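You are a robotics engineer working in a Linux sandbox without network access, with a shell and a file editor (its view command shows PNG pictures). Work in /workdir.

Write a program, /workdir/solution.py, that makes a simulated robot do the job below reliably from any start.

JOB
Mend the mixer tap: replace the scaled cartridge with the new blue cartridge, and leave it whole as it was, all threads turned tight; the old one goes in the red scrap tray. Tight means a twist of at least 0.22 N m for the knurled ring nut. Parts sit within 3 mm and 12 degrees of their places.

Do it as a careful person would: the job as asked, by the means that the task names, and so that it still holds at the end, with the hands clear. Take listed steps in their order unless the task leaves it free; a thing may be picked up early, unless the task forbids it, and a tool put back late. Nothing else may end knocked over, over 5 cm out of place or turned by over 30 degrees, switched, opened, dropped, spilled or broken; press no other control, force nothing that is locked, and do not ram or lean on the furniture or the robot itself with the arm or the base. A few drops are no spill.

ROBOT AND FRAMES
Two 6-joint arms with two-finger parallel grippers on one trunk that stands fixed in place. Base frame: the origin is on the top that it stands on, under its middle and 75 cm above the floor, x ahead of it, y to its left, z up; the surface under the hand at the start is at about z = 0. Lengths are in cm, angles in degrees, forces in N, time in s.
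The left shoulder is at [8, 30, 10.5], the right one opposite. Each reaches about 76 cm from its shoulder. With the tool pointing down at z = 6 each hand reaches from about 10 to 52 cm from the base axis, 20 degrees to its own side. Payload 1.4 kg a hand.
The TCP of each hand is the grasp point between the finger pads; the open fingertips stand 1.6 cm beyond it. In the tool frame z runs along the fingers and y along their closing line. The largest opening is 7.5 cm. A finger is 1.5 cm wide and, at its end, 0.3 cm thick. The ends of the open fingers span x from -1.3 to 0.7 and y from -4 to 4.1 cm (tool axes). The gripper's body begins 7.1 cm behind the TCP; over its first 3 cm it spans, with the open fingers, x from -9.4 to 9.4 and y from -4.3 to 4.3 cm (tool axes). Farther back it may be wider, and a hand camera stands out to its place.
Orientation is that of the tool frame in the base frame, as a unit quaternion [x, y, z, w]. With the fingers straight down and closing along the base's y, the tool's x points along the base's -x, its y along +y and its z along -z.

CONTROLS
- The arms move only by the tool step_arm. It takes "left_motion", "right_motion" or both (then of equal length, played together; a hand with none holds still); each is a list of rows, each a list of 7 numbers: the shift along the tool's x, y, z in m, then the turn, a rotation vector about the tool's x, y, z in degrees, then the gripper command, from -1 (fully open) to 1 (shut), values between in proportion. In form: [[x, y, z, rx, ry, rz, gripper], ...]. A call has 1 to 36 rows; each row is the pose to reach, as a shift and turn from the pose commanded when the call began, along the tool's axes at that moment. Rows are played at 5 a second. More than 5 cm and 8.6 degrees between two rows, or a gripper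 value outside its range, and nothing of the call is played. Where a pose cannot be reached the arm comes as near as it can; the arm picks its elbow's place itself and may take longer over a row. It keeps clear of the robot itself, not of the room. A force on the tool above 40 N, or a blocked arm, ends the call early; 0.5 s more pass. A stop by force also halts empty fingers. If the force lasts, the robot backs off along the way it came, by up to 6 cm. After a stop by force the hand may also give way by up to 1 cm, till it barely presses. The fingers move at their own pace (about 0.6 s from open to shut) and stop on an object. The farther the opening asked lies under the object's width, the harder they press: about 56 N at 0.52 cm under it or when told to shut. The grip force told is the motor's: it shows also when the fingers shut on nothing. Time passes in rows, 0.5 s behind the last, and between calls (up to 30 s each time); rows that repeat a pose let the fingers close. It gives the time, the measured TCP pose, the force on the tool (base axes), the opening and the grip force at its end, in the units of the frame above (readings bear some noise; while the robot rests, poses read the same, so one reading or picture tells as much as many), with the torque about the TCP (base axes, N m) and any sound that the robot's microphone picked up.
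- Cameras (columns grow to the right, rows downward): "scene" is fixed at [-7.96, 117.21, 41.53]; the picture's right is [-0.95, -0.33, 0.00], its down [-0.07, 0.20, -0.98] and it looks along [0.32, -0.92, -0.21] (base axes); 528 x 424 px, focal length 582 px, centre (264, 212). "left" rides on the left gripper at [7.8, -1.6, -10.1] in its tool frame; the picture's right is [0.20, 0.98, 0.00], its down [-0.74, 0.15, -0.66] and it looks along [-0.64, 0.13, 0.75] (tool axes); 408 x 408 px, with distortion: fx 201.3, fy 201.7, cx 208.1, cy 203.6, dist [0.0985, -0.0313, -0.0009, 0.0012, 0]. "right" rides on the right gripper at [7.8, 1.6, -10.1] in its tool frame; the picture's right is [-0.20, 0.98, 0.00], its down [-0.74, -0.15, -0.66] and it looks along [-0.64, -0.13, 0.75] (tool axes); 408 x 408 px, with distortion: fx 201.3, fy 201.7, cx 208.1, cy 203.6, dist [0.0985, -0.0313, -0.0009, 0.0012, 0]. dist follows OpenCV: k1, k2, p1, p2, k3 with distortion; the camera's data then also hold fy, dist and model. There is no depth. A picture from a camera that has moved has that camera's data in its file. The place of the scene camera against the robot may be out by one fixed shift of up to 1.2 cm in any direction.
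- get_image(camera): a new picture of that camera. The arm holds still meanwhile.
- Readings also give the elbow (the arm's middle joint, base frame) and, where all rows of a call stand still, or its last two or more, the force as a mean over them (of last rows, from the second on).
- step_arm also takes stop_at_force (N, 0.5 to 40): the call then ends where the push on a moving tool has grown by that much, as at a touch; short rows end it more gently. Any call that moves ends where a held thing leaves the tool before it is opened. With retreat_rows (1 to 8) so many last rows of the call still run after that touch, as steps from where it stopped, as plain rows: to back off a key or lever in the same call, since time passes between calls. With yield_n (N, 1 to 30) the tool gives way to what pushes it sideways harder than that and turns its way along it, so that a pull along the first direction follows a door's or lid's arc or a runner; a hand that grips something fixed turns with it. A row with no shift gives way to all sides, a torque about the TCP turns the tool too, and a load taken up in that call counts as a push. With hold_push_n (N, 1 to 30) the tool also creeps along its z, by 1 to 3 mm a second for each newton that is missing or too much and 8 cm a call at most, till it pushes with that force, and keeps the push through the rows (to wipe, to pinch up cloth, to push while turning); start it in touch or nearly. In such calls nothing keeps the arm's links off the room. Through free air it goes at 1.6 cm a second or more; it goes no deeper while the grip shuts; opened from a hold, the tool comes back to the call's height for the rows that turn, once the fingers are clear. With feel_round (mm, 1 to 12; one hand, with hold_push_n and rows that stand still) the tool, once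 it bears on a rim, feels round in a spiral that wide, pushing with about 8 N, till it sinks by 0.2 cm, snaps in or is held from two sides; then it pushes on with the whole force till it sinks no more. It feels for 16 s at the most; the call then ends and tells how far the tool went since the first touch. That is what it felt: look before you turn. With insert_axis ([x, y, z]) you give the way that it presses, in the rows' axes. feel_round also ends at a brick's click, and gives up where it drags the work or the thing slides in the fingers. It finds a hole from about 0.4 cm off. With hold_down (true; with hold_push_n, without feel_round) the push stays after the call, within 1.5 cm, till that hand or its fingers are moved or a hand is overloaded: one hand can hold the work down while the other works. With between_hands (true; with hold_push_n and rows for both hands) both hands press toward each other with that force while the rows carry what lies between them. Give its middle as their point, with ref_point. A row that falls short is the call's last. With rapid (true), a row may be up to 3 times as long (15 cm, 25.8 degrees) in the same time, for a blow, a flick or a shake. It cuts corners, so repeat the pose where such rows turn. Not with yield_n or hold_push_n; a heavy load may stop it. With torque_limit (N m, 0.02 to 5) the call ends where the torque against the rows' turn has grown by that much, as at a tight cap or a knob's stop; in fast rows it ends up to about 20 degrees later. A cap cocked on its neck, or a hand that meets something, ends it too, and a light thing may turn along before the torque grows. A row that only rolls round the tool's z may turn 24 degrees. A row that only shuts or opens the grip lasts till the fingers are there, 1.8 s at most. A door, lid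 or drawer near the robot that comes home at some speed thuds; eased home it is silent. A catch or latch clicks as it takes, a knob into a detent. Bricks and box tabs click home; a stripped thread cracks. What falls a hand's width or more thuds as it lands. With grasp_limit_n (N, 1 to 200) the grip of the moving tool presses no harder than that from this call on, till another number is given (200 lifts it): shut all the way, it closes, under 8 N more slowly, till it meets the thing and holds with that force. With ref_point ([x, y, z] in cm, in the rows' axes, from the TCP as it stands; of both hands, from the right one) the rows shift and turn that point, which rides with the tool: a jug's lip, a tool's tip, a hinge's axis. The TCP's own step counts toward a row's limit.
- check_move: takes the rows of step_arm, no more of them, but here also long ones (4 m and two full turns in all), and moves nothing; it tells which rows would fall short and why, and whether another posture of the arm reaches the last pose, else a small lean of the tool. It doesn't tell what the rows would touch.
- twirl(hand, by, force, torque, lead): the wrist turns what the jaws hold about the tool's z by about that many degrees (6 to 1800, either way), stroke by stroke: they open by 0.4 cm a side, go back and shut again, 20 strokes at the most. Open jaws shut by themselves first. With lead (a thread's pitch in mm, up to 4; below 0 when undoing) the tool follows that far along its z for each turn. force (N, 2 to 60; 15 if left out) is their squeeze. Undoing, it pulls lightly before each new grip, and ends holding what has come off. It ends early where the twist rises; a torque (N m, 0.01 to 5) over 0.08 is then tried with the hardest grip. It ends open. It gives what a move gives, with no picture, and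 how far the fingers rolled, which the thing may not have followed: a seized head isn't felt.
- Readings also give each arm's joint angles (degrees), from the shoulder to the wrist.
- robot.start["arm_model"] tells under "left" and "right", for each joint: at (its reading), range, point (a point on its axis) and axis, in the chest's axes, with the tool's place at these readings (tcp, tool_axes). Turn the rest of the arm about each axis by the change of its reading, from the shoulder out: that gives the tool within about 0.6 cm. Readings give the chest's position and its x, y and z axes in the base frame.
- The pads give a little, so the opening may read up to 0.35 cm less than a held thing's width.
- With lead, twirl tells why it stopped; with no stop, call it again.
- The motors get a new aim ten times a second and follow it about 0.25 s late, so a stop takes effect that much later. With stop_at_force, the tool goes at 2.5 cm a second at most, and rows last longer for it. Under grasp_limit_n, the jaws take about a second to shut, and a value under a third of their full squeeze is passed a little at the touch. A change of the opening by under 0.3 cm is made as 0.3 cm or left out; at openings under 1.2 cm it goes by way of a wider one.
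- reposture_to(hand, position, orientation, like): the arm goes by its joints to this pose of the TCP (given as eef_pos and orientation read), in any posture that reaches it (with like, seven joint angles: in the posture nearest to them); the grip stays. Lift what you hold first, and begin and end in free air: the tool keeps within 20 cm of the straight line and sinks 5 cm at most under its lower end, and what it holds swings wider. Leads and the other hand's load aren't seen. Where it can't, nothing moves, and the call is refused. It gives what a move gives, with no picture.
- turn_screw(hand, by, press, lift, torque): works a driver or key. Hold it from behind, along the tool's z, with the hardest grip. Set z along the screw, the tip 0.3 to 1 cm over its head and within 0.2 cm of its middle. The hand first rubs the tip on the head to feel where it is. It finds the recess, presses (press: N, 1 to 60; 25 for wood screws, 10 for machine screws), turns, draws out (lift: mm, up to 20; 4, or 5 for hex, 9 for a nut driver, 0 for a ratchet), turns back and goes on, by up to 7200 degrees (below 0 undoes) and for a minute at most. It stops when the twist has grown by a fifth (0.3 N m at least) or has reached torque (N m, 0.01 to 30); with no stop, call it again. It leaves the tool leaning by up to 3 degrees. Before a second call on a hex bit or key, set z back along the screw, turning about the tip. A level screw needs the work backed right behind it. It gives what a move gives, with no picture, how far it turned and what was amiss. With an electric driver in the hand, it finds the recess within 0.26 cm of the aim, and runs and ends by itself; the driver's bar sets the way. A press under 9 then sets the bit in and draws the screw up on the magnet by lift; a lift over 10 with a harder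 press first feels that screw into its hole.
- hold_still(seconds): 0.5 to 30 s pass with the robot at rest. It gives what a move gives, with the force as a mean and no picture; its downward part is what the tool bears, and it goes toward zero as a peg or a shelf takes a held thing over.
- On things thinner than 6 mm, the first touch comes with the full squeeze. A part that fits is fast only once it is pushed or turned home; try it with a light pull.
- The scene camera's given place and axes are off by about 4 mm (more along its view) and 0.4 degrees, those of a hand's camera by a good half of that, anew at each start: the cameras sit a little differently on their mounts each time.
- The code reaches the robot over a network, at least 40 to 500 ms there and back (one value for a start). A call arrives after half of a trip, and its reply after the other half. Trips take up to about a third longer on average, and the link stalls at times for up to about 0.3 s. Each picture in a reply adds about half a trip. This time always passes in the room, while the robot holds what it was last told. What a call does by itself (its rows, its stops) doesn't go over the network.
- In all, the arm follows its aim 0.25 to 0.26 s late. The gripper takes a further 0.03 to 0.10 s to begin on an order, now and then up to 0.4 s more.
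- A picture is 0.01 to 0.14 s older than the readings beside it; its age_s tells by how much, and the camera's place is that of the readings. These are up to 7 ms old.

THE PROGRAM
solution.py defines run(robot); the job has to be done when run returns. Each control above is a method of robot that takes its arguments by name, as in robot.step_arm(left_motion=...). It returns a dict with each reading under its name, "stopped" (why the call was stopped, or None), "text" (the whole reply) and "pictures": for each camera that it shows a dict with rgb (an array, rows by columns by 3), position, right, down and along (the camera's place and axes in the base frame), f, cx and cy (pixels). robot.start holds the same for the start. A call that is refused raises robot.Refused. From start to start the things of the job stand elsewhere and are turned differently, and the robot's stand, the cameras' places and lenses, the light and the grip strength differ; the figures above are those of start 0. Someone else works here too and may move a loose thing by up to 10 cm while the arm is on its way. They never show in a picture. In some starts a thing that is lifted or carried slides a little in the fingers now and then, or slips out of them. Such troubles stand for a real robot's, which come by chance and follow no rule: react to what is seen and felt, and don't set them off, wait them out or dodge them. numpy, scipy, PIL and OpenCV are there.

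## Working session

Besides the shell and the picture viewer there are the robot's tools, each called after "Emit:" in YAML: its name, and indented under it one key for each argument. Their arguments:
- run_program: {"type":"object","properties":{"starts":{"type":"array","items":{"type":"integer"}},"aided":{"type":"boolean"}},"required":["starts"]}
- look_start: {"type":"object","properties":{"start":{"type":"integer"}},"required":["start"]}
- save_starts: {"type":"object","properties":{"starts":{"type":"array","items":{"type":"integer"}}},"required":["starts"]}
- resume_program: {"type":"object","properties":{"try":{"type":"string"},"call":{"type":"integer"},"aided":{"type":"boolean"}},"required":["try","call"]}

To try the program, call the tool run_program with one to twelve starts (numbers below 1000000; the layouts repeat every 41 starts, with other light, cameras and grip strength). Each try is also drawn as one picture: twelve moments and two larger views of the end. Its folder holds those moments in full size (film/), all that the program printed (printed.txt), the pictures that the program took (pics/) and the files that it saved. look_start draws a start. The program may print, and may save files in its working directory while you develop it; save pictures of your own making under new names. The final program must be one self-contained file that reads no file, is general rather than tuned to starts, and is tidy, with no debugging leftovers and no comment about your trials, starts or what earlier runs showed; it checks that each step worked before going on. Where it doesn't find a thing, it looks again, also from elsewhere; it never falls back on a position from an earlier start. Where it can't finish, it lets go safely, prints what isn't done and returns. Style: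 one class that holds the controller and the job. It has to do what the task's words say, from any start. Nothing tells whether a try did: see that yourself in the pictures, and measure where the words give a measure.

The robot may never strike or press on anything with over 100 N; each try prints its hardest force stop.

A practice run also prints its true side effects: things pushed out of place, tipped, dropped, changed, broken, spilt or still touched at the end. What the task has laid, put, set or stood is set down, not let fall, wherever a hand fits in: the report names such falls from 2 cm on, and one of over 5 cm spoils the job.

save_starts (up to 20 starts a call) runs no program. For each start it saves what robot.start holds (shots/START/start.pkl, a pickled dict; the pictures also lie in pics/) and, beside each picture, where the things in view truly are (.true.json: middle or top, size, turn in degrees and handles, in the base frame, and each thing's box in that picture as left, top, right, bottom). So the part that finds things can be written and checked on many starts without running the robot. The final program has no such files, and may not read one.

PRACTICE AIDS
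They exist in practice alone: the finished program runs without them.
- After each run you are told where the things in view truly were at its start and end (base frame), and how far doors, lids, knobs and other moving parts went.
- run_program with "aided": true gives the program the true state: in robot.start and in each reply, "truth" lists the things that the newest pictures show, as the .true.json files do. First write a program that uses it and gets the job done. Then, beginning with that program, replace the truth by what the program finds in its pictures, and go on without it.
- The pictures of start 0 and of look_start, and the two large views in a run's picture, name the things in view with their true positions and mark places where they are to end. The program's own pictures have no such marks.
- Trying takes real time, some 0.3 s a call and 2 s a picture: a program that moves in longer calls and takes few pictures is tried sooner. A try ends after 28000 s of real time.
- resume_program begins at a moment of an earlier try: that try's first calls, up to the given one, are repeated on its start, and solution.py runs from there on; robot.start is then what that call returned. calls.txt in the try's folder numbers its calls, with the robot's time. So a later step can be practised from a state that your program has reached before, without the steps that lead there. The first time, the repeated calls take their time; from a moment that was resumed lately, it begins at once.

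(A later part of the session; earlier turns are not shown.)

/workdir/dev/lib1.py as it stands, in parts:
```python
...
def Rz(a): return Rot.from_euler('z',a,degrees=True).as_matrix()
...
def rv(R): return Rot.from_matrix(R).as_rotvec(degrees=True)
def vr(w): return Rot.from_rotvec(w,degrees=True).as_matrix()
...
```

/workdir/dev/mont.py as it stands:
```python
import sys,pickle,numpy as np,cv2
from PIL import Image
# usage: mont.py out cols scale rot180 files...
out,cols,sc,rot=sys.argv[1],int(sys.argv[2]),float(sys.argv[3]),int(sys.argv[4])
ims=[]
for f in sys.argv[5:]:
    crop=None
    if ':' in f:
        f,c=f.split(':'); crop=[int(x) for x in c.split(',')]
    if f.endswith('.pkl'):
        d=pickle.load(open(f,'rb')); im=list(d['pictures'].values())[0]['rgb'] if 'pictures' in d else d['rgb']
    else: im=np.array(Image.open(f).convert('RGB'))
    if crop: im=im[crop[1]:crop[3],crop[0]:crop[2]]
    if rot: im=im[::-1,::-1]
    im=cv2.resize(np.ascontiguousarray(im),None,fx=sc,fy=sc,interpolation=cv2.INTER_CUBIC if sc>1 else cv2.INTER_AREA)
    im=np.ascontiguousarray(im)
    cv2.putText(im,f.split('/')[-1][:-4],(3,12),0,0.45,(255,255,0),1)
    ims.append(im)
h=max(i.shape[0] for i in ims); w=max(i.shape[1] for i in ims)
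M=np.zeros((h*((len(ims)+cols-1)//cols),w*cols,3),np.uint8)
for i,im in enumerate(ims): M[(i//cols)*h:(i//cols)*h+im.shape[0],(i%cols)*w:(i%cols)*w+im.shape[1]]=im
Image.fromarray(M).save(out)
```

View /workdir/dev/a.png

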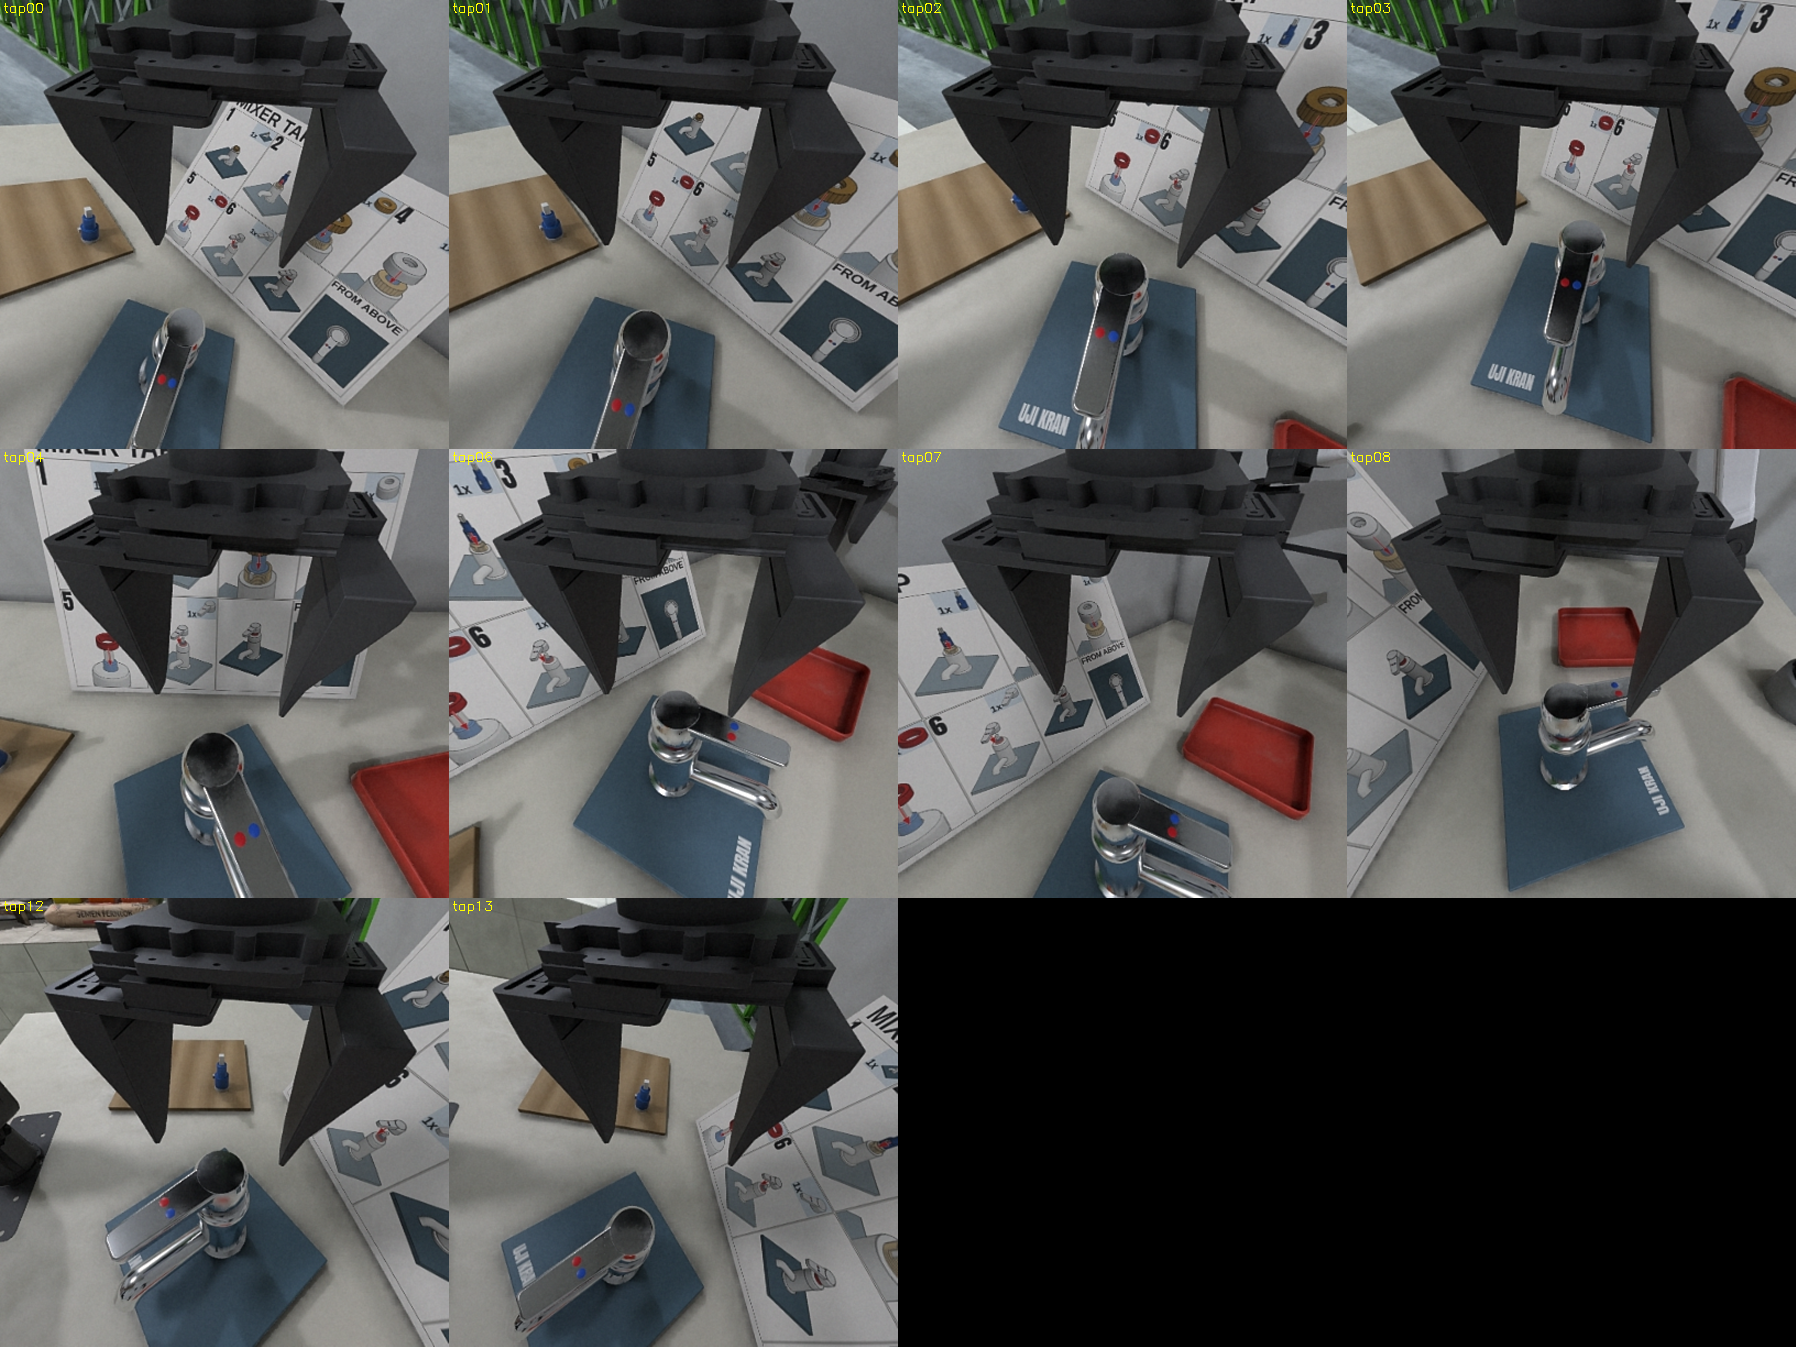

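```bash
cd /workdir; R=runs/004_start0; python3 dev/mont.py dev/a.png 2 4 1 $R/tap06.pkl:100,0,310,200 $R/tap08.pkl:90,0,300,200
```

```text
(no output)
```

View /workdir/dev/a.png

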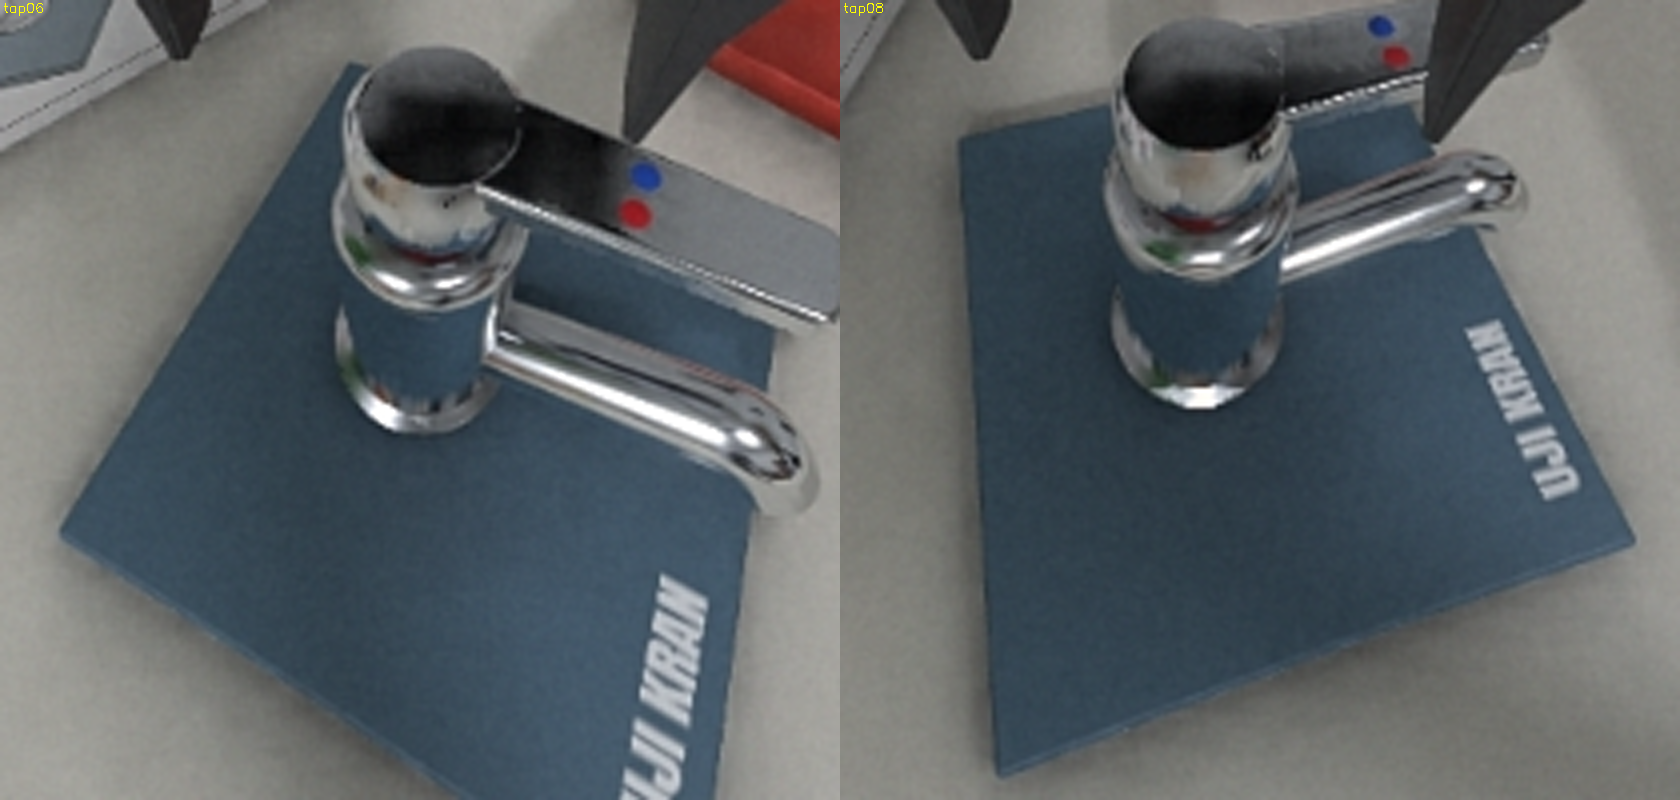

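```bash
cd /workdir; cat > dev/vis.py <<'E'
import numpy as np, cv2, pickle
from scipy.spatial.transform import Rotation as Rot
from scipy.optimize import least_squares
from lib1 import *
def T(R=None,p=(0,0,0)):
    M=np.eye(4); M[:3,:3]=np.eye(3) if R is None else R; M[:3,3]=p; return M
def inv(M): return T(M[:3,:3].T,-M[:3,:3].T@M[:3,3])
def app(M,P): return np.asarray(P,float)@M[:3,:3].T+M[:3,3]
def D(x): return T(vr(x[3:6]),x[:3])
class Pic:
    def __init__(s,d):
        s.rgb=d['rgb']; s.f=np.array([d['f'],d.get('fy',d['f'])]); s.c=np.array([d['cx'],d['cy']]); s.dist=np.array(d.get('dist',np.zeros(5)),float)
        s.T=T(Rot.from_matrix(np.array([d['right'],d['down'],d['along']]).T).as_matrix(),d['position'])
        s.im=s.rgb.astype(np.float32)
        b=cv2.GaussianBlur(s.im,(0,0),1.0)+4
        s.u=np.log(b[...,2]/b[...,0]); s.lum=s.im.mean(2)
    def px(s,C):
        x=C[...,0]/C[...,2]; y=C[...,1]/C[...,2]; r=np.minimum(x*x+y*y,2.2); k1,k2,p1,p2,k3=s.dist
        g=1+r*(k1+r*(k2+r*k3))
        return np.stack([x*g+2*p1*x*y+p2*(r+2*x*x),y*g+p1*(r+2*y*y)+2*p2*x*y],-1)*s.f+s.c
    def ray(s,uv):
        K=np.array([[s.f[0],0,s.c[0]],[0,s.f[1],s.c[1]],[0,0,1]])
        n=cv2.undistortPoints(np.asarray(uv,float).reshape(-1,1,2),K,s.dist).reshape(-1,2)
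        return np.c_[n,np.ones(len(n))]
def samp(im,uv): return cv2.remap(im,uv[...,0].astype(np.float32),uv[...,1].astype(np.float32),cv2.INTER_LINEAR,borderMode=cv2.BORDER_REPLICATE)
def load(f,cam='left'):
    d=pickle.load(open(f,'rb')); p=Pic(list(d['pictures'].values())[0]); p.d=d; return p
def plate_pts(M,g,n=40):
    # M: object->camera ; g: x half, y0, y1, top z, bottom z
    hx,y0,y1,zt,zb=g[:5]; eye=inv(M)[:3,3]
    cs=np.array([[-hx,y0],[hx,y0],[hx,y1],[-hx,y1]]); P=[];Tn=[];N=[]
    for i in range(4):
        a,b=cs[i],cs[(i+1)%4]; t=(b-a)/np.linalg.norm(b-a); o=np.array([t[1],-t[0]])
        z=zb if (eye[:2]-a)@o>0 else zt
        for k in np.linspace(0.04,0.96,n): P.append([*(a+k*(b-a)),z]); Tn.append([*t,0]); N.append([*o,0])
    return np.array(P),np.array(Tn),np.array(N)
def normals(p,M,P,Tn,N):
    uv=p.px(app(M,P)); t=p.px(app(M,P+0.01*Tn))-uv; t/=np.linalg.norm(t,axis=1)[:,None]
    n=np.c_[t[:,1],-t[:,0]]; n*=np.sign(((p.px(app(M,P+0.01*N))-uv)*n).sum(1))[:,None]
    return uv,n,t
def plate_edges(p,M,g,w):
    P,Tn,N=plate_pts(M,g); uv,n,t=normals(p,M,P,Tn,N)
    s=np.arange(-w-4,w+4.01,0.5); G=uv[:,None]+s[None,:,None]*n[:,None]
    L=sum(samp(p.lum,G+k*t[:,None]) for k in(-1,0,1))/3; U=samp(p.u,G)
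    gr=np.zeros_like(L); gr[:,1:-1]=L[:,2:]-L[:,:-2]
    sc=gr.copy(); sc[:,:8]=0; sc[:,-8:]=0
    sc*=(np.roll(U,6,1)>0.28)&(np.roll(U,-6,1)<0.18)&(np.roll(L,-6,1)>np.roll(L,6,1)*1.1)
    k=np.clip(sc.argmax(1),1,len(s)-2); i=np.arange(len(k))
    a,b,c=gr[i,k-1],gr[i,k],gr[i,k+1]
    off=s[k]+0.5*np.clip(0.5*(a-c)/np.minimum(a-2*b+c,-1e-3),-1,1)
    q=uv+off[:,None]*n
    ok=(sc[i,k]>3)&(q.min(1)>3)&(q.max(1)<404)
    return i[ok],q[ok],n[ok]
def fit_plate(p,M,g,ws=(30,12,4,2.5)):
    for w in ws:
        i,q,n=plate_edges(p,M,g,w); P=plate_pts(M,g)[0][i]
        f=lambda x:np.r_[((p.px(app(M@D(x),P))-q)*n).sum(1),x*0.02]
        r=least_squares(f,np.zeros(6),loss='cauchy',f_scale=max(0.4,w/8)); M=M@D(r.x)
    return M,(i,q,n),r.fun[:-6]
def blobs(p,kind):
    b=p.im+4
    f=np.log(b[...,0]/np.maximum(b[...,1],b[...,2])) if kind=='r' else np.log(b[...,2]/np.maximum(b[...,0],b[...,1]))
    n,l,st,c=cv2.connectedComponentsWithStats((f>0.5).astype(np.uint8))
    return c[1:][st[1:,4]>8]
E
cat > dev/ba1.py <<'E'
import sys; sys.path.insert(0,'dev')
from vis import *
import glob
W=T(Rz(-64),[32,15.8,0])
g=np.array([8.5,-8.1,6.9,0.9,0.05])
fs=sorted(glob.glob('runs/004_start0/tap*.pkl')); ps=[load(f) for f in fs]
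Ms=[inv(p.T)@W for p in ps]
dots=np.array([[-0.45,-3.6,14.2],[0.45,-3.6,14.2]])
for it in range(3):
    obs=[]
    for j,p in enumerate(ps):
        Ms[j],o,res=fit_plate(p,Ms[j],g,(30,12,6) if it==0 else (4,))
        dd=[]
        for k,kind in enumerate('rb'):
            c=blobs(p,kind); e=np.linalg.norm(c-p.px(app(Ms[j],dots[k])),axis=1); dd.append(c[e.argmin()] if e.min()<25 else None)
        obs.append((o,dd))
    def f(x):
        gg=g.copy(); gg[1:4]=x[:3]; dt=x[3:9].reshape(2,3); out=[[(gg[2]-6.9)*100]]
        for j,p in enumerate(ps):
            M=Ms[j]@D(x[11+6*j:17+6*j]); (i,q,n),dd=obs[j]
            out.append(((p.px(app(M,plate_pts(Ms[j],gg)[0][i]))+x[9:11]-q)*n).sum(1))
            for k in range(2):
                if dd[k] is not None: out.append(2*(p.px(app(M,dt[k]))+x[9:11]-dd[k]))
        out.append(x[9:11]*3)
        return np.concatenate(out)
    r=least_squares(f,np.r_[g[1:4],dots.ravel(),np.zeros(2+6*len(ps))],loss='cauchy',f_scale=0.5 if it else 2,max_nfev=15)
    g[1:4]=r.x[:3]; dots=r.x[3:9].reshape(2,3); Ms=[M@D(r.x[11+6*j:17+6*j]) for j,M in enumerate(Ms)]
    print(g,dots.round(3),r.x[9:11],np.median(np.abs(r.fun)))
np.set_printoptions(suppress=True,precision=2)
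for j,p in enumerate(ps):
    C=W@inv(Ms[j]); rd=p.d['reading']; H=T(Rot.from_quat(rd['left_orientation']).as_matrix(),rd['left_eef_pos'])
    Ht=C@inv(p.T)@H
    M2,_,res=fit_plate(p,Ms[j],g,(3,))
    print(j,rd['left_joint angles'],'tcp err',Ht[:3,3]-H[:3,3],'rot',rv(Ht[:3,:3]@H[:3,:3].T),len(obs[j][0][0]),'plate only',app(inv(M2)@Ms[j],[0,0,13])-[0,0,13])
E
python3 dev/ba1.py
```

```text
[ 8.5        -8.09727571  6.90002718  0.87028199  0.05      ] [[-0.552 -4.292 14.083]
 [ 0.244 -4.296 14.099]] [ 0.00379454 -0.06055297] 0.16394081080672268
[ 8.5        -8.09288516  6.89990263  0.87741841  0.05      ] [[-0.611 -4.373 13.986]
 [ 0.186 -4.359 13.991]] [0.00164384 0.02809041] 0.10569074739447057
[ 8.5        -8.09122282  6.89996263  0.88337999  0.05      ] [[-0.63  -4.361 13.9  ]
 [ 0.17  -4.361 13.906]] [-0.00136027  0.01709679] 0.09106033845753127
0 [20.3, -1.6, 0.0, 76.1, 83.6, 86.8, 46.2] tcp err [-0.36  0.42 -0.56] rot [0.69 3.43 2.21] 94 plate only [ 0.01  0.02 -0.01]
1 [18.0, 8.3, 0.0, 73.2, 86.0, 88.3, 44.8] tcp err [-0.91  0.4  -0.4 ] rot [0.46 1.91 1.89] 94 plate only [ 0.02 -0.04  0.02]
2 [21.9, 10.0, 0.0, 80.6, 86.3, 89.0, 47.3] tcp err [-0.58  0.61 -0.24] rot [1.05 1.87 2.26] 108 plate only [0.02 0.04 0.  ]
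3 [26.1, 5.9, 0.0, 86.0, 85.7, 89.2, 51.4] tcp err [-0.62  0.69 -0.24] rot [1.26 1.88 2.15] 110 plate only [ 0.01 -0.02 -0.01]
4 [25.6, 18.7, 0.0, 69.4, 86.5, 89.6, 12.4] tcp err [-0.36  0.79 -0.12] rot [0.85 3.03 2.14] 88 plate only [ 0.01  0.   -0.01]
5 [26.9, 13.7, 0.0, 76.3, 86.8, 89.5, 12.5] tcp err [-0.21  0.92 -0.13] rot [0.92 2.88 2.43] 98 plate only [-0.01  0.02 -0.  ]
6 [31.7, 13.2, 0.0, 76.9, 86.9, 89.8, -21.5] tcp err [ 2.33  8.48 -2.22] rot [-24.52   9.72  -2.37] 95 plate only [ 0.01 -0.02 -0.01]
7 [34.2, 9.5, 0.0, 67.0, 86.1, 90.5, -20.4] tcp err [  2.44  11.36 -18.41] rot [-73.65 -24.43 -21.44] 72 plate only [-14.31   0.87  -5.22]
8 [35.9, 8.5, 0.0, 82.8, 86.0, 89.8, -57.2] tcp err [-0.22  1.42 -0.41] rot [1.09 2.43 2.42] 104 plate only [0.01 0.01 0.  ]
9 [31.9, 12.7, 0.0, 77.4, 86.6, 89.8, -22.8] tcp err [ 2.23  8.2  -1.77] rot [-23.5    9.57  -2.66] 95 plate only [0.01 0.01 0.04]
10 [26.8, 13.8, 0.0, 76.3, 86.8, 89.8, 12.1] tcp err [-0.13  0.98 -0.05] rot [0.52 3.46 1.67] 98 plate only [-0.01 -0.   -0.01]
11 [22.0, 10.1, 0.0, 81.1, 86.4, 89.8, 47.4] tcp err [-0.67  0.56 -0.27] rot [1.12 1.81 1.84] 110 plate only [-0.01 -0.01 -0.  ]
12 [19.8, 3.9, 0.0, 88.2, 85.4, 89.8, 85.2] tcp err [ 4.69 -1.72 -3.5 ] rot [11.99 17.    7.67] 55 plate only [ 0.1   0.01 -0.07]
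13 [12.6, -5.1, 0.0, 85.9, 82.2, 87.3, 79.5] tcp err [ 0.95 -0.29 -0.95] rot [1.71 6.34 3.  ] 110 plate only [-0.01 -0.01 -0.  ]
14 [21.7, 10.0, 0.0, 81.1, 85.7, 89.0, 48.4] tcp err [-0.66  0.63 -0.27] rot [0.91 1.51 2.12] 109 plate only [-0.02 -0.03 -0.  ]
```

```bash
cd /workdir; python3 - <<'E'
import re
s=open('dev/vis.py').read()
a=s.index('def fit_plate'); b=s.index('def blobs')
s=s[:a]+'''def fit_plate(p,M,g,ws=(30,20,12,6,3,2.5)):
    M0=M.copy(); x=np.zeros(6); H=T(None,[0,0,13.]); Hi=inv(H)
    for w in ws:
        i,q,n=plate_edges(p,M,g,w); P=plate_pts(M,g)[0][i]
        sg=max(0.4,w/4)
        def f(x):
            e=((p.px(app(H@D(x)@Hi@M0,P))-q)*n).sum(1)/sg
            return np.r_[np.sign(e)*np.sqrt(np.log1p(e*e))*0.5,x/[1,1,1,4,4,4]]
        r=least_squares(f,x); x=r.x; M=H@D(x)@Hi@M0
    return M,(i,q,n),r.fun[:-6]
'''+s[b:]
open('dev/vis.py','w').write(s)
s=open('dev/ba1.py').read().replace("(30,12,6) if it==0","(30,20,12,6,3) if it==0")
s+='''
ims=[]
for j in [2,4,6,7,8,12,13,10]:
    p=ps[j]; im=cv2.resize(p.rgb,None,fx=2,fy=2,interpolation=cv2.INTER_CUBIC)
    for u in p.px(app(Ms[j],plate_pts(Ms[j],g)[0])): cv2.circle(im,tuple(((u+.5)*2-.5).round().astype(int)),1,(255,255,0),-1)
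    for u in obs[j][0][1]: cv2.circle(im,tuple(((u+.5)*2-.5).round().astype(int)),1,(255,0,0),-1)
    for r,z in [(1.6,14.4),(2.3,9.7),(2.8,0.9)]:
        a=np.radians(np.arange(0,360,10))
        for u in p.px(app(Ms[j],np.c_[r*np.cos(a),r*np.sin(a),a*0+z])): cv2.circle(im,tuple(((u+.5)*2-.5).round().astype(int)),1,(0,255,0),-1)
    ims.append(im[:420,180:630][::-1,::-1])
cv2.imwrite('dev/a.png',np.vstack([np.hstack(ims[:4]),np.hstack(ims[4:])])[...,::-1])
'''
open('dev/ba1.py','w').write(s)
E
python3 dev/ba1.py
```

```text
[ 8.5        -8.10723616  6.9004238   0.90800531  0.05      ] [[-0.498 -4.322 14.079]
 [ 0.299 -4.327 14.1  ]] [ 0.26810621 -0.054563  ] 0.16358126403171586
[ 8.5        -8.08447271  6.89998471  0.91421637  0.05      ] [[-0.572 -4.361 14.077]
 [ 0.217 -4.368 14.096]] [0.18776406 0.10700089] 0.1149669168174208
[ 8.5        -8.07055217  6.89995501  0.91741427  0.05      ] [[-0.586 -4.34  14.022]
 [ 0.209 -4.342 14.03 ]] [0.13487865 0.1280374 ] 0.11447626908678803
0 [20.3, -1.6, 0.0, 76.1, 83.6, 86.8, 46.2] tcp err [-0.71  0.43 -0.56] rot [0.72 2.69 2.13] 94 plate only [0.06 0.07 0.  ]
1 [18.0, 8.3, 0.0, 73.2, 86.0, 88.3, 44.8] tcp err [-0.84  0.4  -0.35] rot [0.51 2.1  1.96] 94 plate only [ 0.02 -0.05 -0.01]
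2 [21.9, 10.0, 0.0, 80.6, 86.3, 89.0, 47.3] tcp err [-0.56  0.64 -0.21] rot [1.05 1.88 2.25] 108 plate only [ 0.03  0.05 -0.01]
3 [26.1, 5.9, 0.0, 86.0, 85.7, 89.2, 51.4] tcp err [ 0.97  1.94 -0.23] rot [0.33 1.02 2.22] 114 plate only [-0.07 -0.01 -0.01]
4 [25.6, 18.7, 0.0, 69.4, 86.5, 89.6, 12.4] tcp err [-0.37  0.75 -0.08] rot [1.   2.93 2.2 ] 88 plate only [-0.03  0.03 -0.  ]
5 [26.9, 13.7, 0.0, 76.3, 86.8, 89.5, 12.5] tcp err [-0.22  0.88 -0.1 ] rot [1.08 2.8  2.49] 98 plate only [-0.07  0.07 -0.  ]
6 [31.7, 13.2, 0.0, 76.9, 86.9, 89.8, -21.5] tcp err [-1.02  1.28 -0.28] rot [1.16 0.34 2.14] 87 plate only [ 0.07 -0.19 -0.08]
7 [34.2, 9.5, 0.0, 67.0, 86.1, 90.5, -20.4] tcp err [ 0.34 -0.66  0.32] rot [-4.47  0.61 -0.2 ] 40 plate only [-0.   -0.01  0.01]
8 [35.9, 8.5, 0.0, 82.8, 86.0, 89.8, -57.2] tcp err [-0.45  1.16 -0.36] rot [1.9  1.61 2.53] 104 plate only [-0.04 -0.02 -0.  ]
9 [31.9, 12.7, 0.0, 77.4, 86.6, 89.8, -22.8] tcp err [-0.98  1.34 -0.16] rot [0.44 0.56 1.51] 86 plate only [-0.07 -0.21 -0.01]
10 [26.8, 13.8, 0.0, 76.3, 86.8, 89.8, 12.1] tcp err [-0.19  0.93 -0.03] rot [0.71 3.19 1.82] 98 plate only [-0.05  0.06 -0.01]
11 [22.0, 10.1, 0.0, 81.1, 86.4, 89.8, 47.4] tcp err [-0.61  0.55 -0.23] rot [1.23 1.95 1.89] 109 plate only [-0.01  0.   -0.01]
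12 [19.8, 3.9, 0.0, 88.2, 85.4, 89.8, 85.2] tcp err [-0.58  0.44 -0.31] rot [1.15 2.12 2.33] 60 plate only [ 0.11  0.1  -0.1 ]
13 [12.6, -5.1, 0.0, 85.9, 82.2, 87.3, 79.5] tcp err [-0.78  0.26 -0.82] rot [0.38 2.27 2.09] 110 plate only [0.05 0.04 0.02]
14 [21.7, 10.0, 0.0, 81.1, 85.7, 89.0, 48.4] tcp err [-0.53  0.6  -0.22] rot [1.05 1.89 2.17] 109 plate only [-0.05 -0.07 -0.01]
```

View /workdir/dev/a.png

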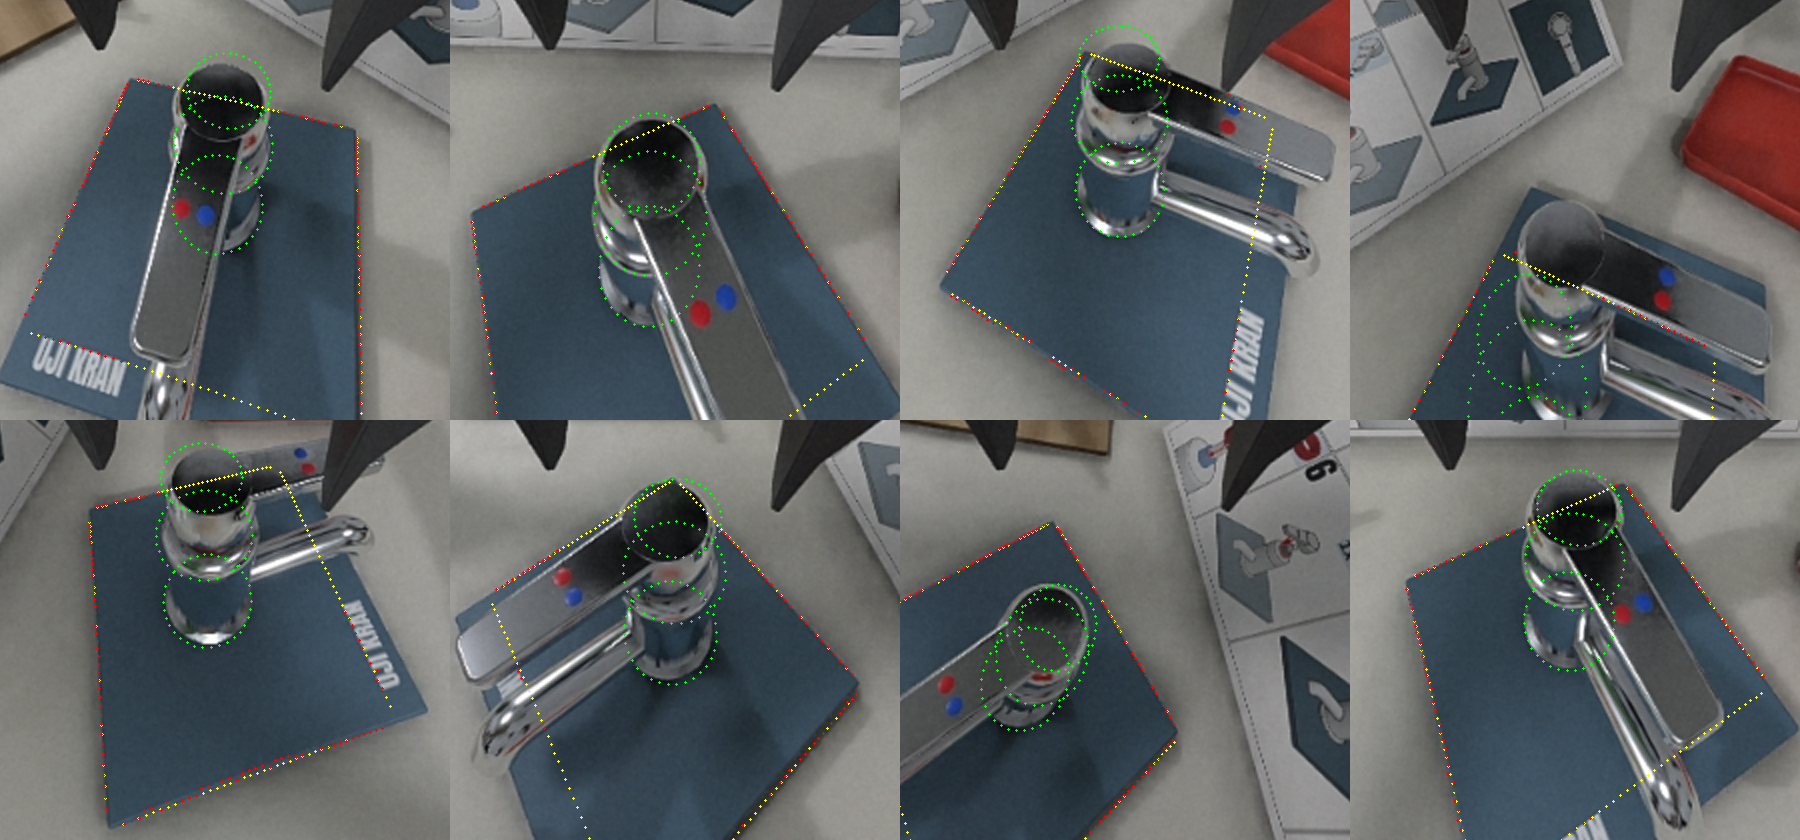

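```bash
cd /workdir; sed -i 's/g=np.array(\[8.5,-8.1,6.9/g=np.array([8.5,-10.3,6.9/' dev/ba1.py; python3 dev/ba1.py
```

```text
[  8.5        -10.09416127   6.89929722   1.06133197   0.05      ] [[-0.508 -4.5   14.194]
 [ 0.286 -4.504 14.21 ]] [ 0.14277945 -0.07059287] 0.1766391809159581
[  8.5        -10.08055592   6.89994152   1.07100617   0.05      ] [[-0.571 -4.451 14.242]
 [ 0.22  -4.451 14.254]] [0.28004775 0.08133873] 0.10941879007725674
[  8.5        -10.06656407   6.89997968   1.08679227   0.05      ] [[-0.579 -4.406 14.247]
 [ 0.214 -4.406 14.256]] [0.20385383 0.08625264] 0.11522437147676058
0 [20.3, -1.6, 0.0, 76.1, 83.6, 86.8, 46.2] tcp err [-0.81  0.42 -0.4 ] rot [0.73 2.51 2.12] 88 plate only [0.07 0.08 0.01]
1 [18.0, 8.3, 0.0, 73.2, 86.0, 88.3, 44.8] tcp err [-0.91  0.35 -0.17] rot [0.62 1.97 1.96] 86 plate only [ 0.01 -0.   -0.01]
2 [21.9, 10.0, 0.0, 80.6, 86.3, 89.0, 47.3] tcp err [-0.61  0.62 -0.01] rot [1.09 1.82 2.32] 104 plate only [ 0.04  0.03 -0.01]
3 [26.1, 5.9, 0.0, 86.0, 85.7, 89.2, 51.4] tcp err [-0.56  0.69 -0.08] rot [1.43 1.87 2.27] 133 plate only [ 0.03  0.06 -0.01]
4 [25.6, 18.7, 0.0, 69.4, 86.5, 89.6, 12.4] tcp err [-0.38  0.71  0.07] rot [1.15 2.89 2.29] 85 plate only [ 0.02  0.01 -0.  ]
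5 [26.9, 13.7, 0.0, 76.3, 86.8, 89.5, 12.5] tcp err [-0.26  0.84  0.09] rot [1.22 2.73 2.56] 106 plate only [-0.01  0.01 -0.01]
6 [31.7, 13.2, 0.0, 76.9, 86.9, 89.8, -21.5] tcp err [-0.78  1.01  0.02] rot [2.01 1.2  2.51] 92 plate only [-0.01 -0.14 -0.02]
7 [34.2, 9.5, 0.0, 67.0, 86.1, 90.5, -20.4] tcp err [ 1.43 -1.04 -0.49] rot [-3.96  2.03  0.81] 42 plate only [ 0.08  0.05 -0.11]
8 [35.9, 8.5, 0.0, 82.8, 86.0, 89.8, -57.2] tcp err [-0.12  1.35 -0.09] rot [1.32 2.72 2.52] 118 plate only [-0.02 -0.   -0.01]
9 [31.9, 12.7, 0.0, 77.4, 86.6, 89.8, -22.8] tcp err [-0.7   0.94  0.08] rot [1.79 1.53 2.09] 92 plate only [-0.03 -0.07 -0.01]
10 [26.8, 13.8, 0.0, 76.3, 86.8, 89.8, 12.1] tcp err [-0.22  0.89  0.11] rot [0.83 3.05 2.  ] 105 plate only [-0.05  0.04 -0.02]
11 [22.0, 10.1, 0.0, 81.1, 86.4, 89.8, 47.4] tcp err [-0.67  0.53 -0.04] rot [1.27 1.89 1.97] 105 plate only [-0.01 -0.04 -0.01]
12 [19.8, 3.9, 0.0, 88.2, 85.4, 89.8, 85.2] tcp err [-0.6   0.42 -0.19] rot [1.23 1.99 2.16] 69 plate only [0.04 0.06 0.  ]
13 [12.6, -5.1, 0.0, 85.9, 82.2, 87.3, 79.5] tcp err [ 0.12  0.09 -0.65] rot [0.76 4.48 2.59] 110 plate only [ 0.07  0.06 -0.  ]
14 [21.7, 10.0, 0.0, 81.1, 85.7, 89.0, 48.4] tcp err [-0.71  0.57 -0.03] rot [1.1  1.44 2.18] 104 plate only [-0.03 -0.05 -0.01]
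```

View /workdir/dev/a.png

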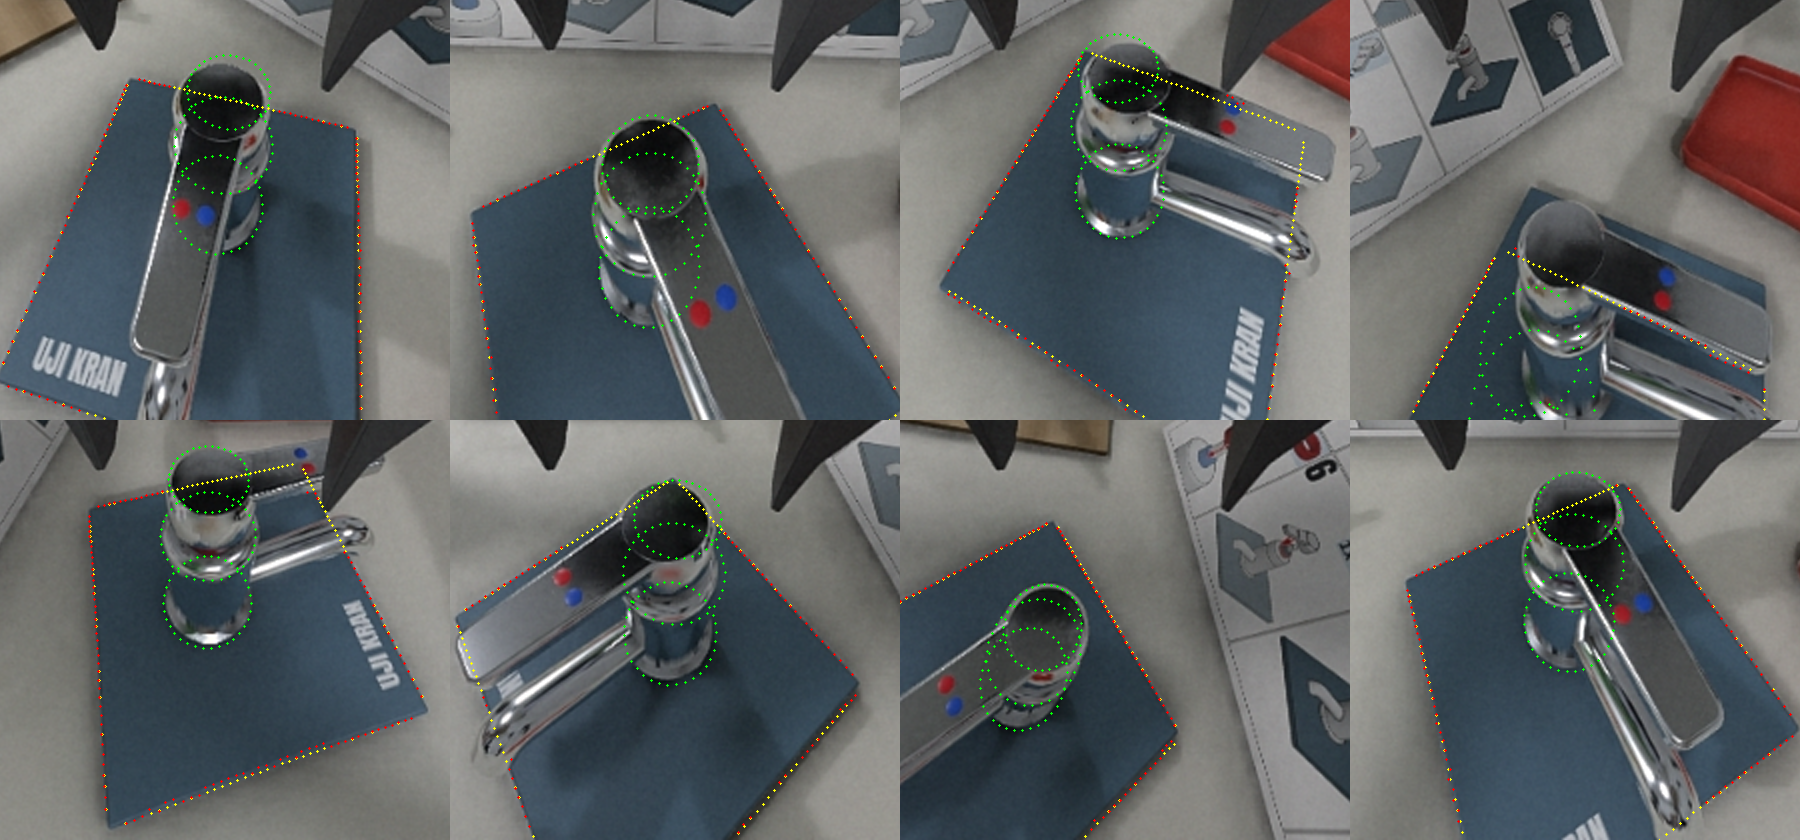

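```bash
cd /workdir; cat > dev/ba2.py <<'E'
import sys; sys.path.insert(0,'dev')
from vis import *
import glob
np.set_printoptions(suppress=True,precision=3,linewidth=200)
W=T(Rz(-64),[32,15.8,0])
g=np.array([8.5,-10.1,6.9,1.1,0.05])
fs=sorted(glob.glob('runs/004_start0/tap*.pkl')); fs.pop(7); ps=[load(f) for f in fs]
Ms=[fit_plate(p,inv(p.T)@W,g)[0] for p in ps]
dots=np.array([[-0.4,-4.4,14.2],[0.4,-4.4,14.2]])
obs=[]
for j,p in enumerate(ps):
    Ms[j],o,res=fit_plate(p,Ms[j],g,(3,))
    dd=[]
    for k,kind in enumerate('rb'):
        c=blobs(p,kind); e=np.linalg.norm(c-p.px(app(Ms[j],dots[k])),axis=1); dd.append(c[e.argmin()] if e.min()<15 else None)
    obs.append((o,dd))
N=16
def f(x,split=False):
    gg=g.copy(); gg[1:5]=x[:4]; dt=x[4:10].reshape(2,3); out=[[(gg[2]-6.9)*100,(gg[4]-0.05)*100]]; es=[]
    for j,p in enumerate(ps):
        M=Ms[j]@D(x[N+6*j:N+6+6*j]); (i,q,n),dd=obs[j]
        pr=lambda P:(p.px(app(M,P))-p.c)*(1+x[12]*0.01)+p.c+x[10:12]
        P=plate_pts(Ms[j],gg)[0][i]
        e=((pr(P)-q)*n).sum(1)+np.where(P[:,2]<0.5,x[13],x[14]); es.append((i,e,P[:,2]<0.5)); out.append(e)
        for k in range(2):
            if dd[k] is not None: out.append(2*(pr(dt[k])-dd[k]))
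    out.append(x[10:16]*pw)
    return es if split else np.concatenate(out)
from scipy.sparse import lil_matrix
for pw in [np.array([100,100,100,100,100,100]),np.array([100,100,100,.1,.1,100]),np.array([.1,.1,.1,.1,.1,100])]:
    r=least_squares(f,np.r_[g[1:5],dots.ravel(),np.zeros(6+6*len(ps))],loss='soft_l1',f_scale=0.2,max_nfev=40,x_scale='jac')
    print(r.x[:N],np.median(np.abs(r.fun)),r.cost)
for i,e,near in f(r.x,True)[2:9]:
    print(' | '.join(('N' if near[i//40==k].any() else 'F')+' '+' '.join(f'{np.median(e[i//10==4*k+m]):5.2f}' if (i//10==4*k+m).any() else '  -  ' for m in range(4)) for k in range(4)))
for j,p in enumerate(ps):
    M=Ms[j]@D(r.x[N+6*j:N+6+6*j])
    C=W@inv(M); rd=p.d['reading']; H=T(Rot.from_quat(rd['left_orientation']).as_matrix(),rd['left_eef_pos'])
    Ht=C@inv(p.T)@H
    print(j,rd['left_joint angles'],'tcp err',(Ht[:3,3]-H[:3,3]).round(2),'rot',rv(Ht[:3,:3]@H[:3,:3].T).round(2))
E
time python3 dev/ba2.py
```

```text
[-10.027   6.9     3.192   0.05   -0.527  -4.237  16.236   0.276  -4.241  16.252   0.      0.     -0.     -0.      0.      0.   ] 0.10648469065118134 41.088900001754574
[-10.024   6.9     6.985   0.05   -0.522  -4.231  20.03    0.28   -4.236  20.046   0.      0.     -0.     -1.     -0.034  -0.   ] 0.10600353021108501 40.98046116142028
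[-10.028   6.9     7.53    0.05   -0.497  -4.339  20.375   0.316  -4.343  20.391   0.133   3.445   2.356  -2.936  -0.717   0.   ] 0.10624485856274357 40.02621766331273
F  0.03 -0.03   -     -   | F  0.38 -0.05 -0.25  0.65 | F -0.01  0.05   -   -0.00 | F -0.05 -0.01  0.06 -0.01
N  0.10  0.07 -0.12 -0.03 | F -0.44  0.21  0.04 -0.01 | F  0.06 -0.15   -   -0.10 | F -0.02 -0.00  0.13 -0.01
F   -     -     -     -   | F  0.09 -0.01 -0.05 -0.13 | F -0.17   -    0.02  0.09 | F -0.03 -0.00 -0.25   -  
F   -     -   -0.13  0.05 | F  0.10  0.03  0.02 -0.12 | F -0.73   -   -0.12  0.08 | F -0.24  0.26  0.14 -0.21
F  0.27 -0.00  0.01 -0.07 | F -0.37 -3.13   -     -   | F  0.15  0.06 -0.02 -0.15 | F -1.60  0.08  0.34   -  
F -0.01 -0.01 -0.10  0.06 | F   -     -    0.10  0.09 | F -0.14 -0.06 -0.00  0.08 | N -0.35  2.04  1.02 -0.24
F  0.07 -0.08  0.02 -0.03 | F -0.53 -2.03   -     -   | F  0.14  0.05  0.00 -0.14 | F -1.84  0.09  0.18   -  
0 [20.3, -1.6, 0.0, 76.1, 83.6, 86.8, 46.2] tcp err [-1.03  0.43  6.39] rot [0.9  2.44 2.33]
1 [18.0, 8.3, 0.0, 73.2, 86.0, 88.3, 44.8] tcp err [-0.91  0.24  6.66] rot [0.96 2.24 2.18]
2 [21.9, 10.0, 0.0, 80.6, 86.3, 89.0, 47.3] tcp err [-0.63  0.44  6.85] rot [1.64 1.69 2.42]
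3 [26.1, 5.9, 0.0, 86.0, 85.7, 89.2, 51.4] tcp err [-0.65  0.46  6.83] rot [2.06 1.58 2.27]
4 [25.6, 18.7, 0.0, 69.4, 86.5, 89.6, 12.4] tcp err [-0.76  0.73  6.95] rot [1.08 1.88 2.34]
5 [26.9, 13.7, 0.0, 76.3, 86.8, 89.5, 12.5] tcp err [-0.72  0.89  6.94] rot [1.04 1.31 2.72]
6 [31.7, 13.2, 0.0, 76.9, 86.9, 89.8, -21.5] tcp err [-0.58  1.21  6.83] rot [1.43 1.79 2.46]
7 [35.9, 8.5, 0.0, 82.8, 86.0, 89.8, -57.2] tcp err [-0.34  1.5   6.78] rot [0.86 2.12 2.57]
8 [31.9, 12.7, 0.0, 77.4, 86.6, 89.8, -22.8] tcp err [-0.65  1.04  6.89] rot [1.51 1.66 2.07]
9 [26.8, 13.8, 0.0, 76.3, 86.8, 89.8, 12.1] tcp err [-0.81  0.75  6.96] rot [1.15 1.27 2.38]
10 [22.0, 10.1, 0.0, 81.1, 86.4, 89.8, 47.4] tcp err [-0.69  0.34  6.82] rot [1.82 1.73 2.01]
11 [19.8, 3.9, 0.0, 88.2, 85.4, 89.8, 85.2] tcp err [-0.49  0.15  6.65] rot [2.08 2.25 2.29]
12 [12.6, -5.1, 0.0, 85.9, 82.2, 87.3, 79.5] tcp err [-0.77  0.06  6.24] rot [0.87 2.75 2.27]
13 [21.7, 10.0, 0.0, 81.1, 85.7, 89.0, 48.4] tcp err [-0.6   0.4   6.83] rot [1.64 1.71 2.4 ]
real	1m32.431s
user	1m42.030s
sys	0m0.132s
```

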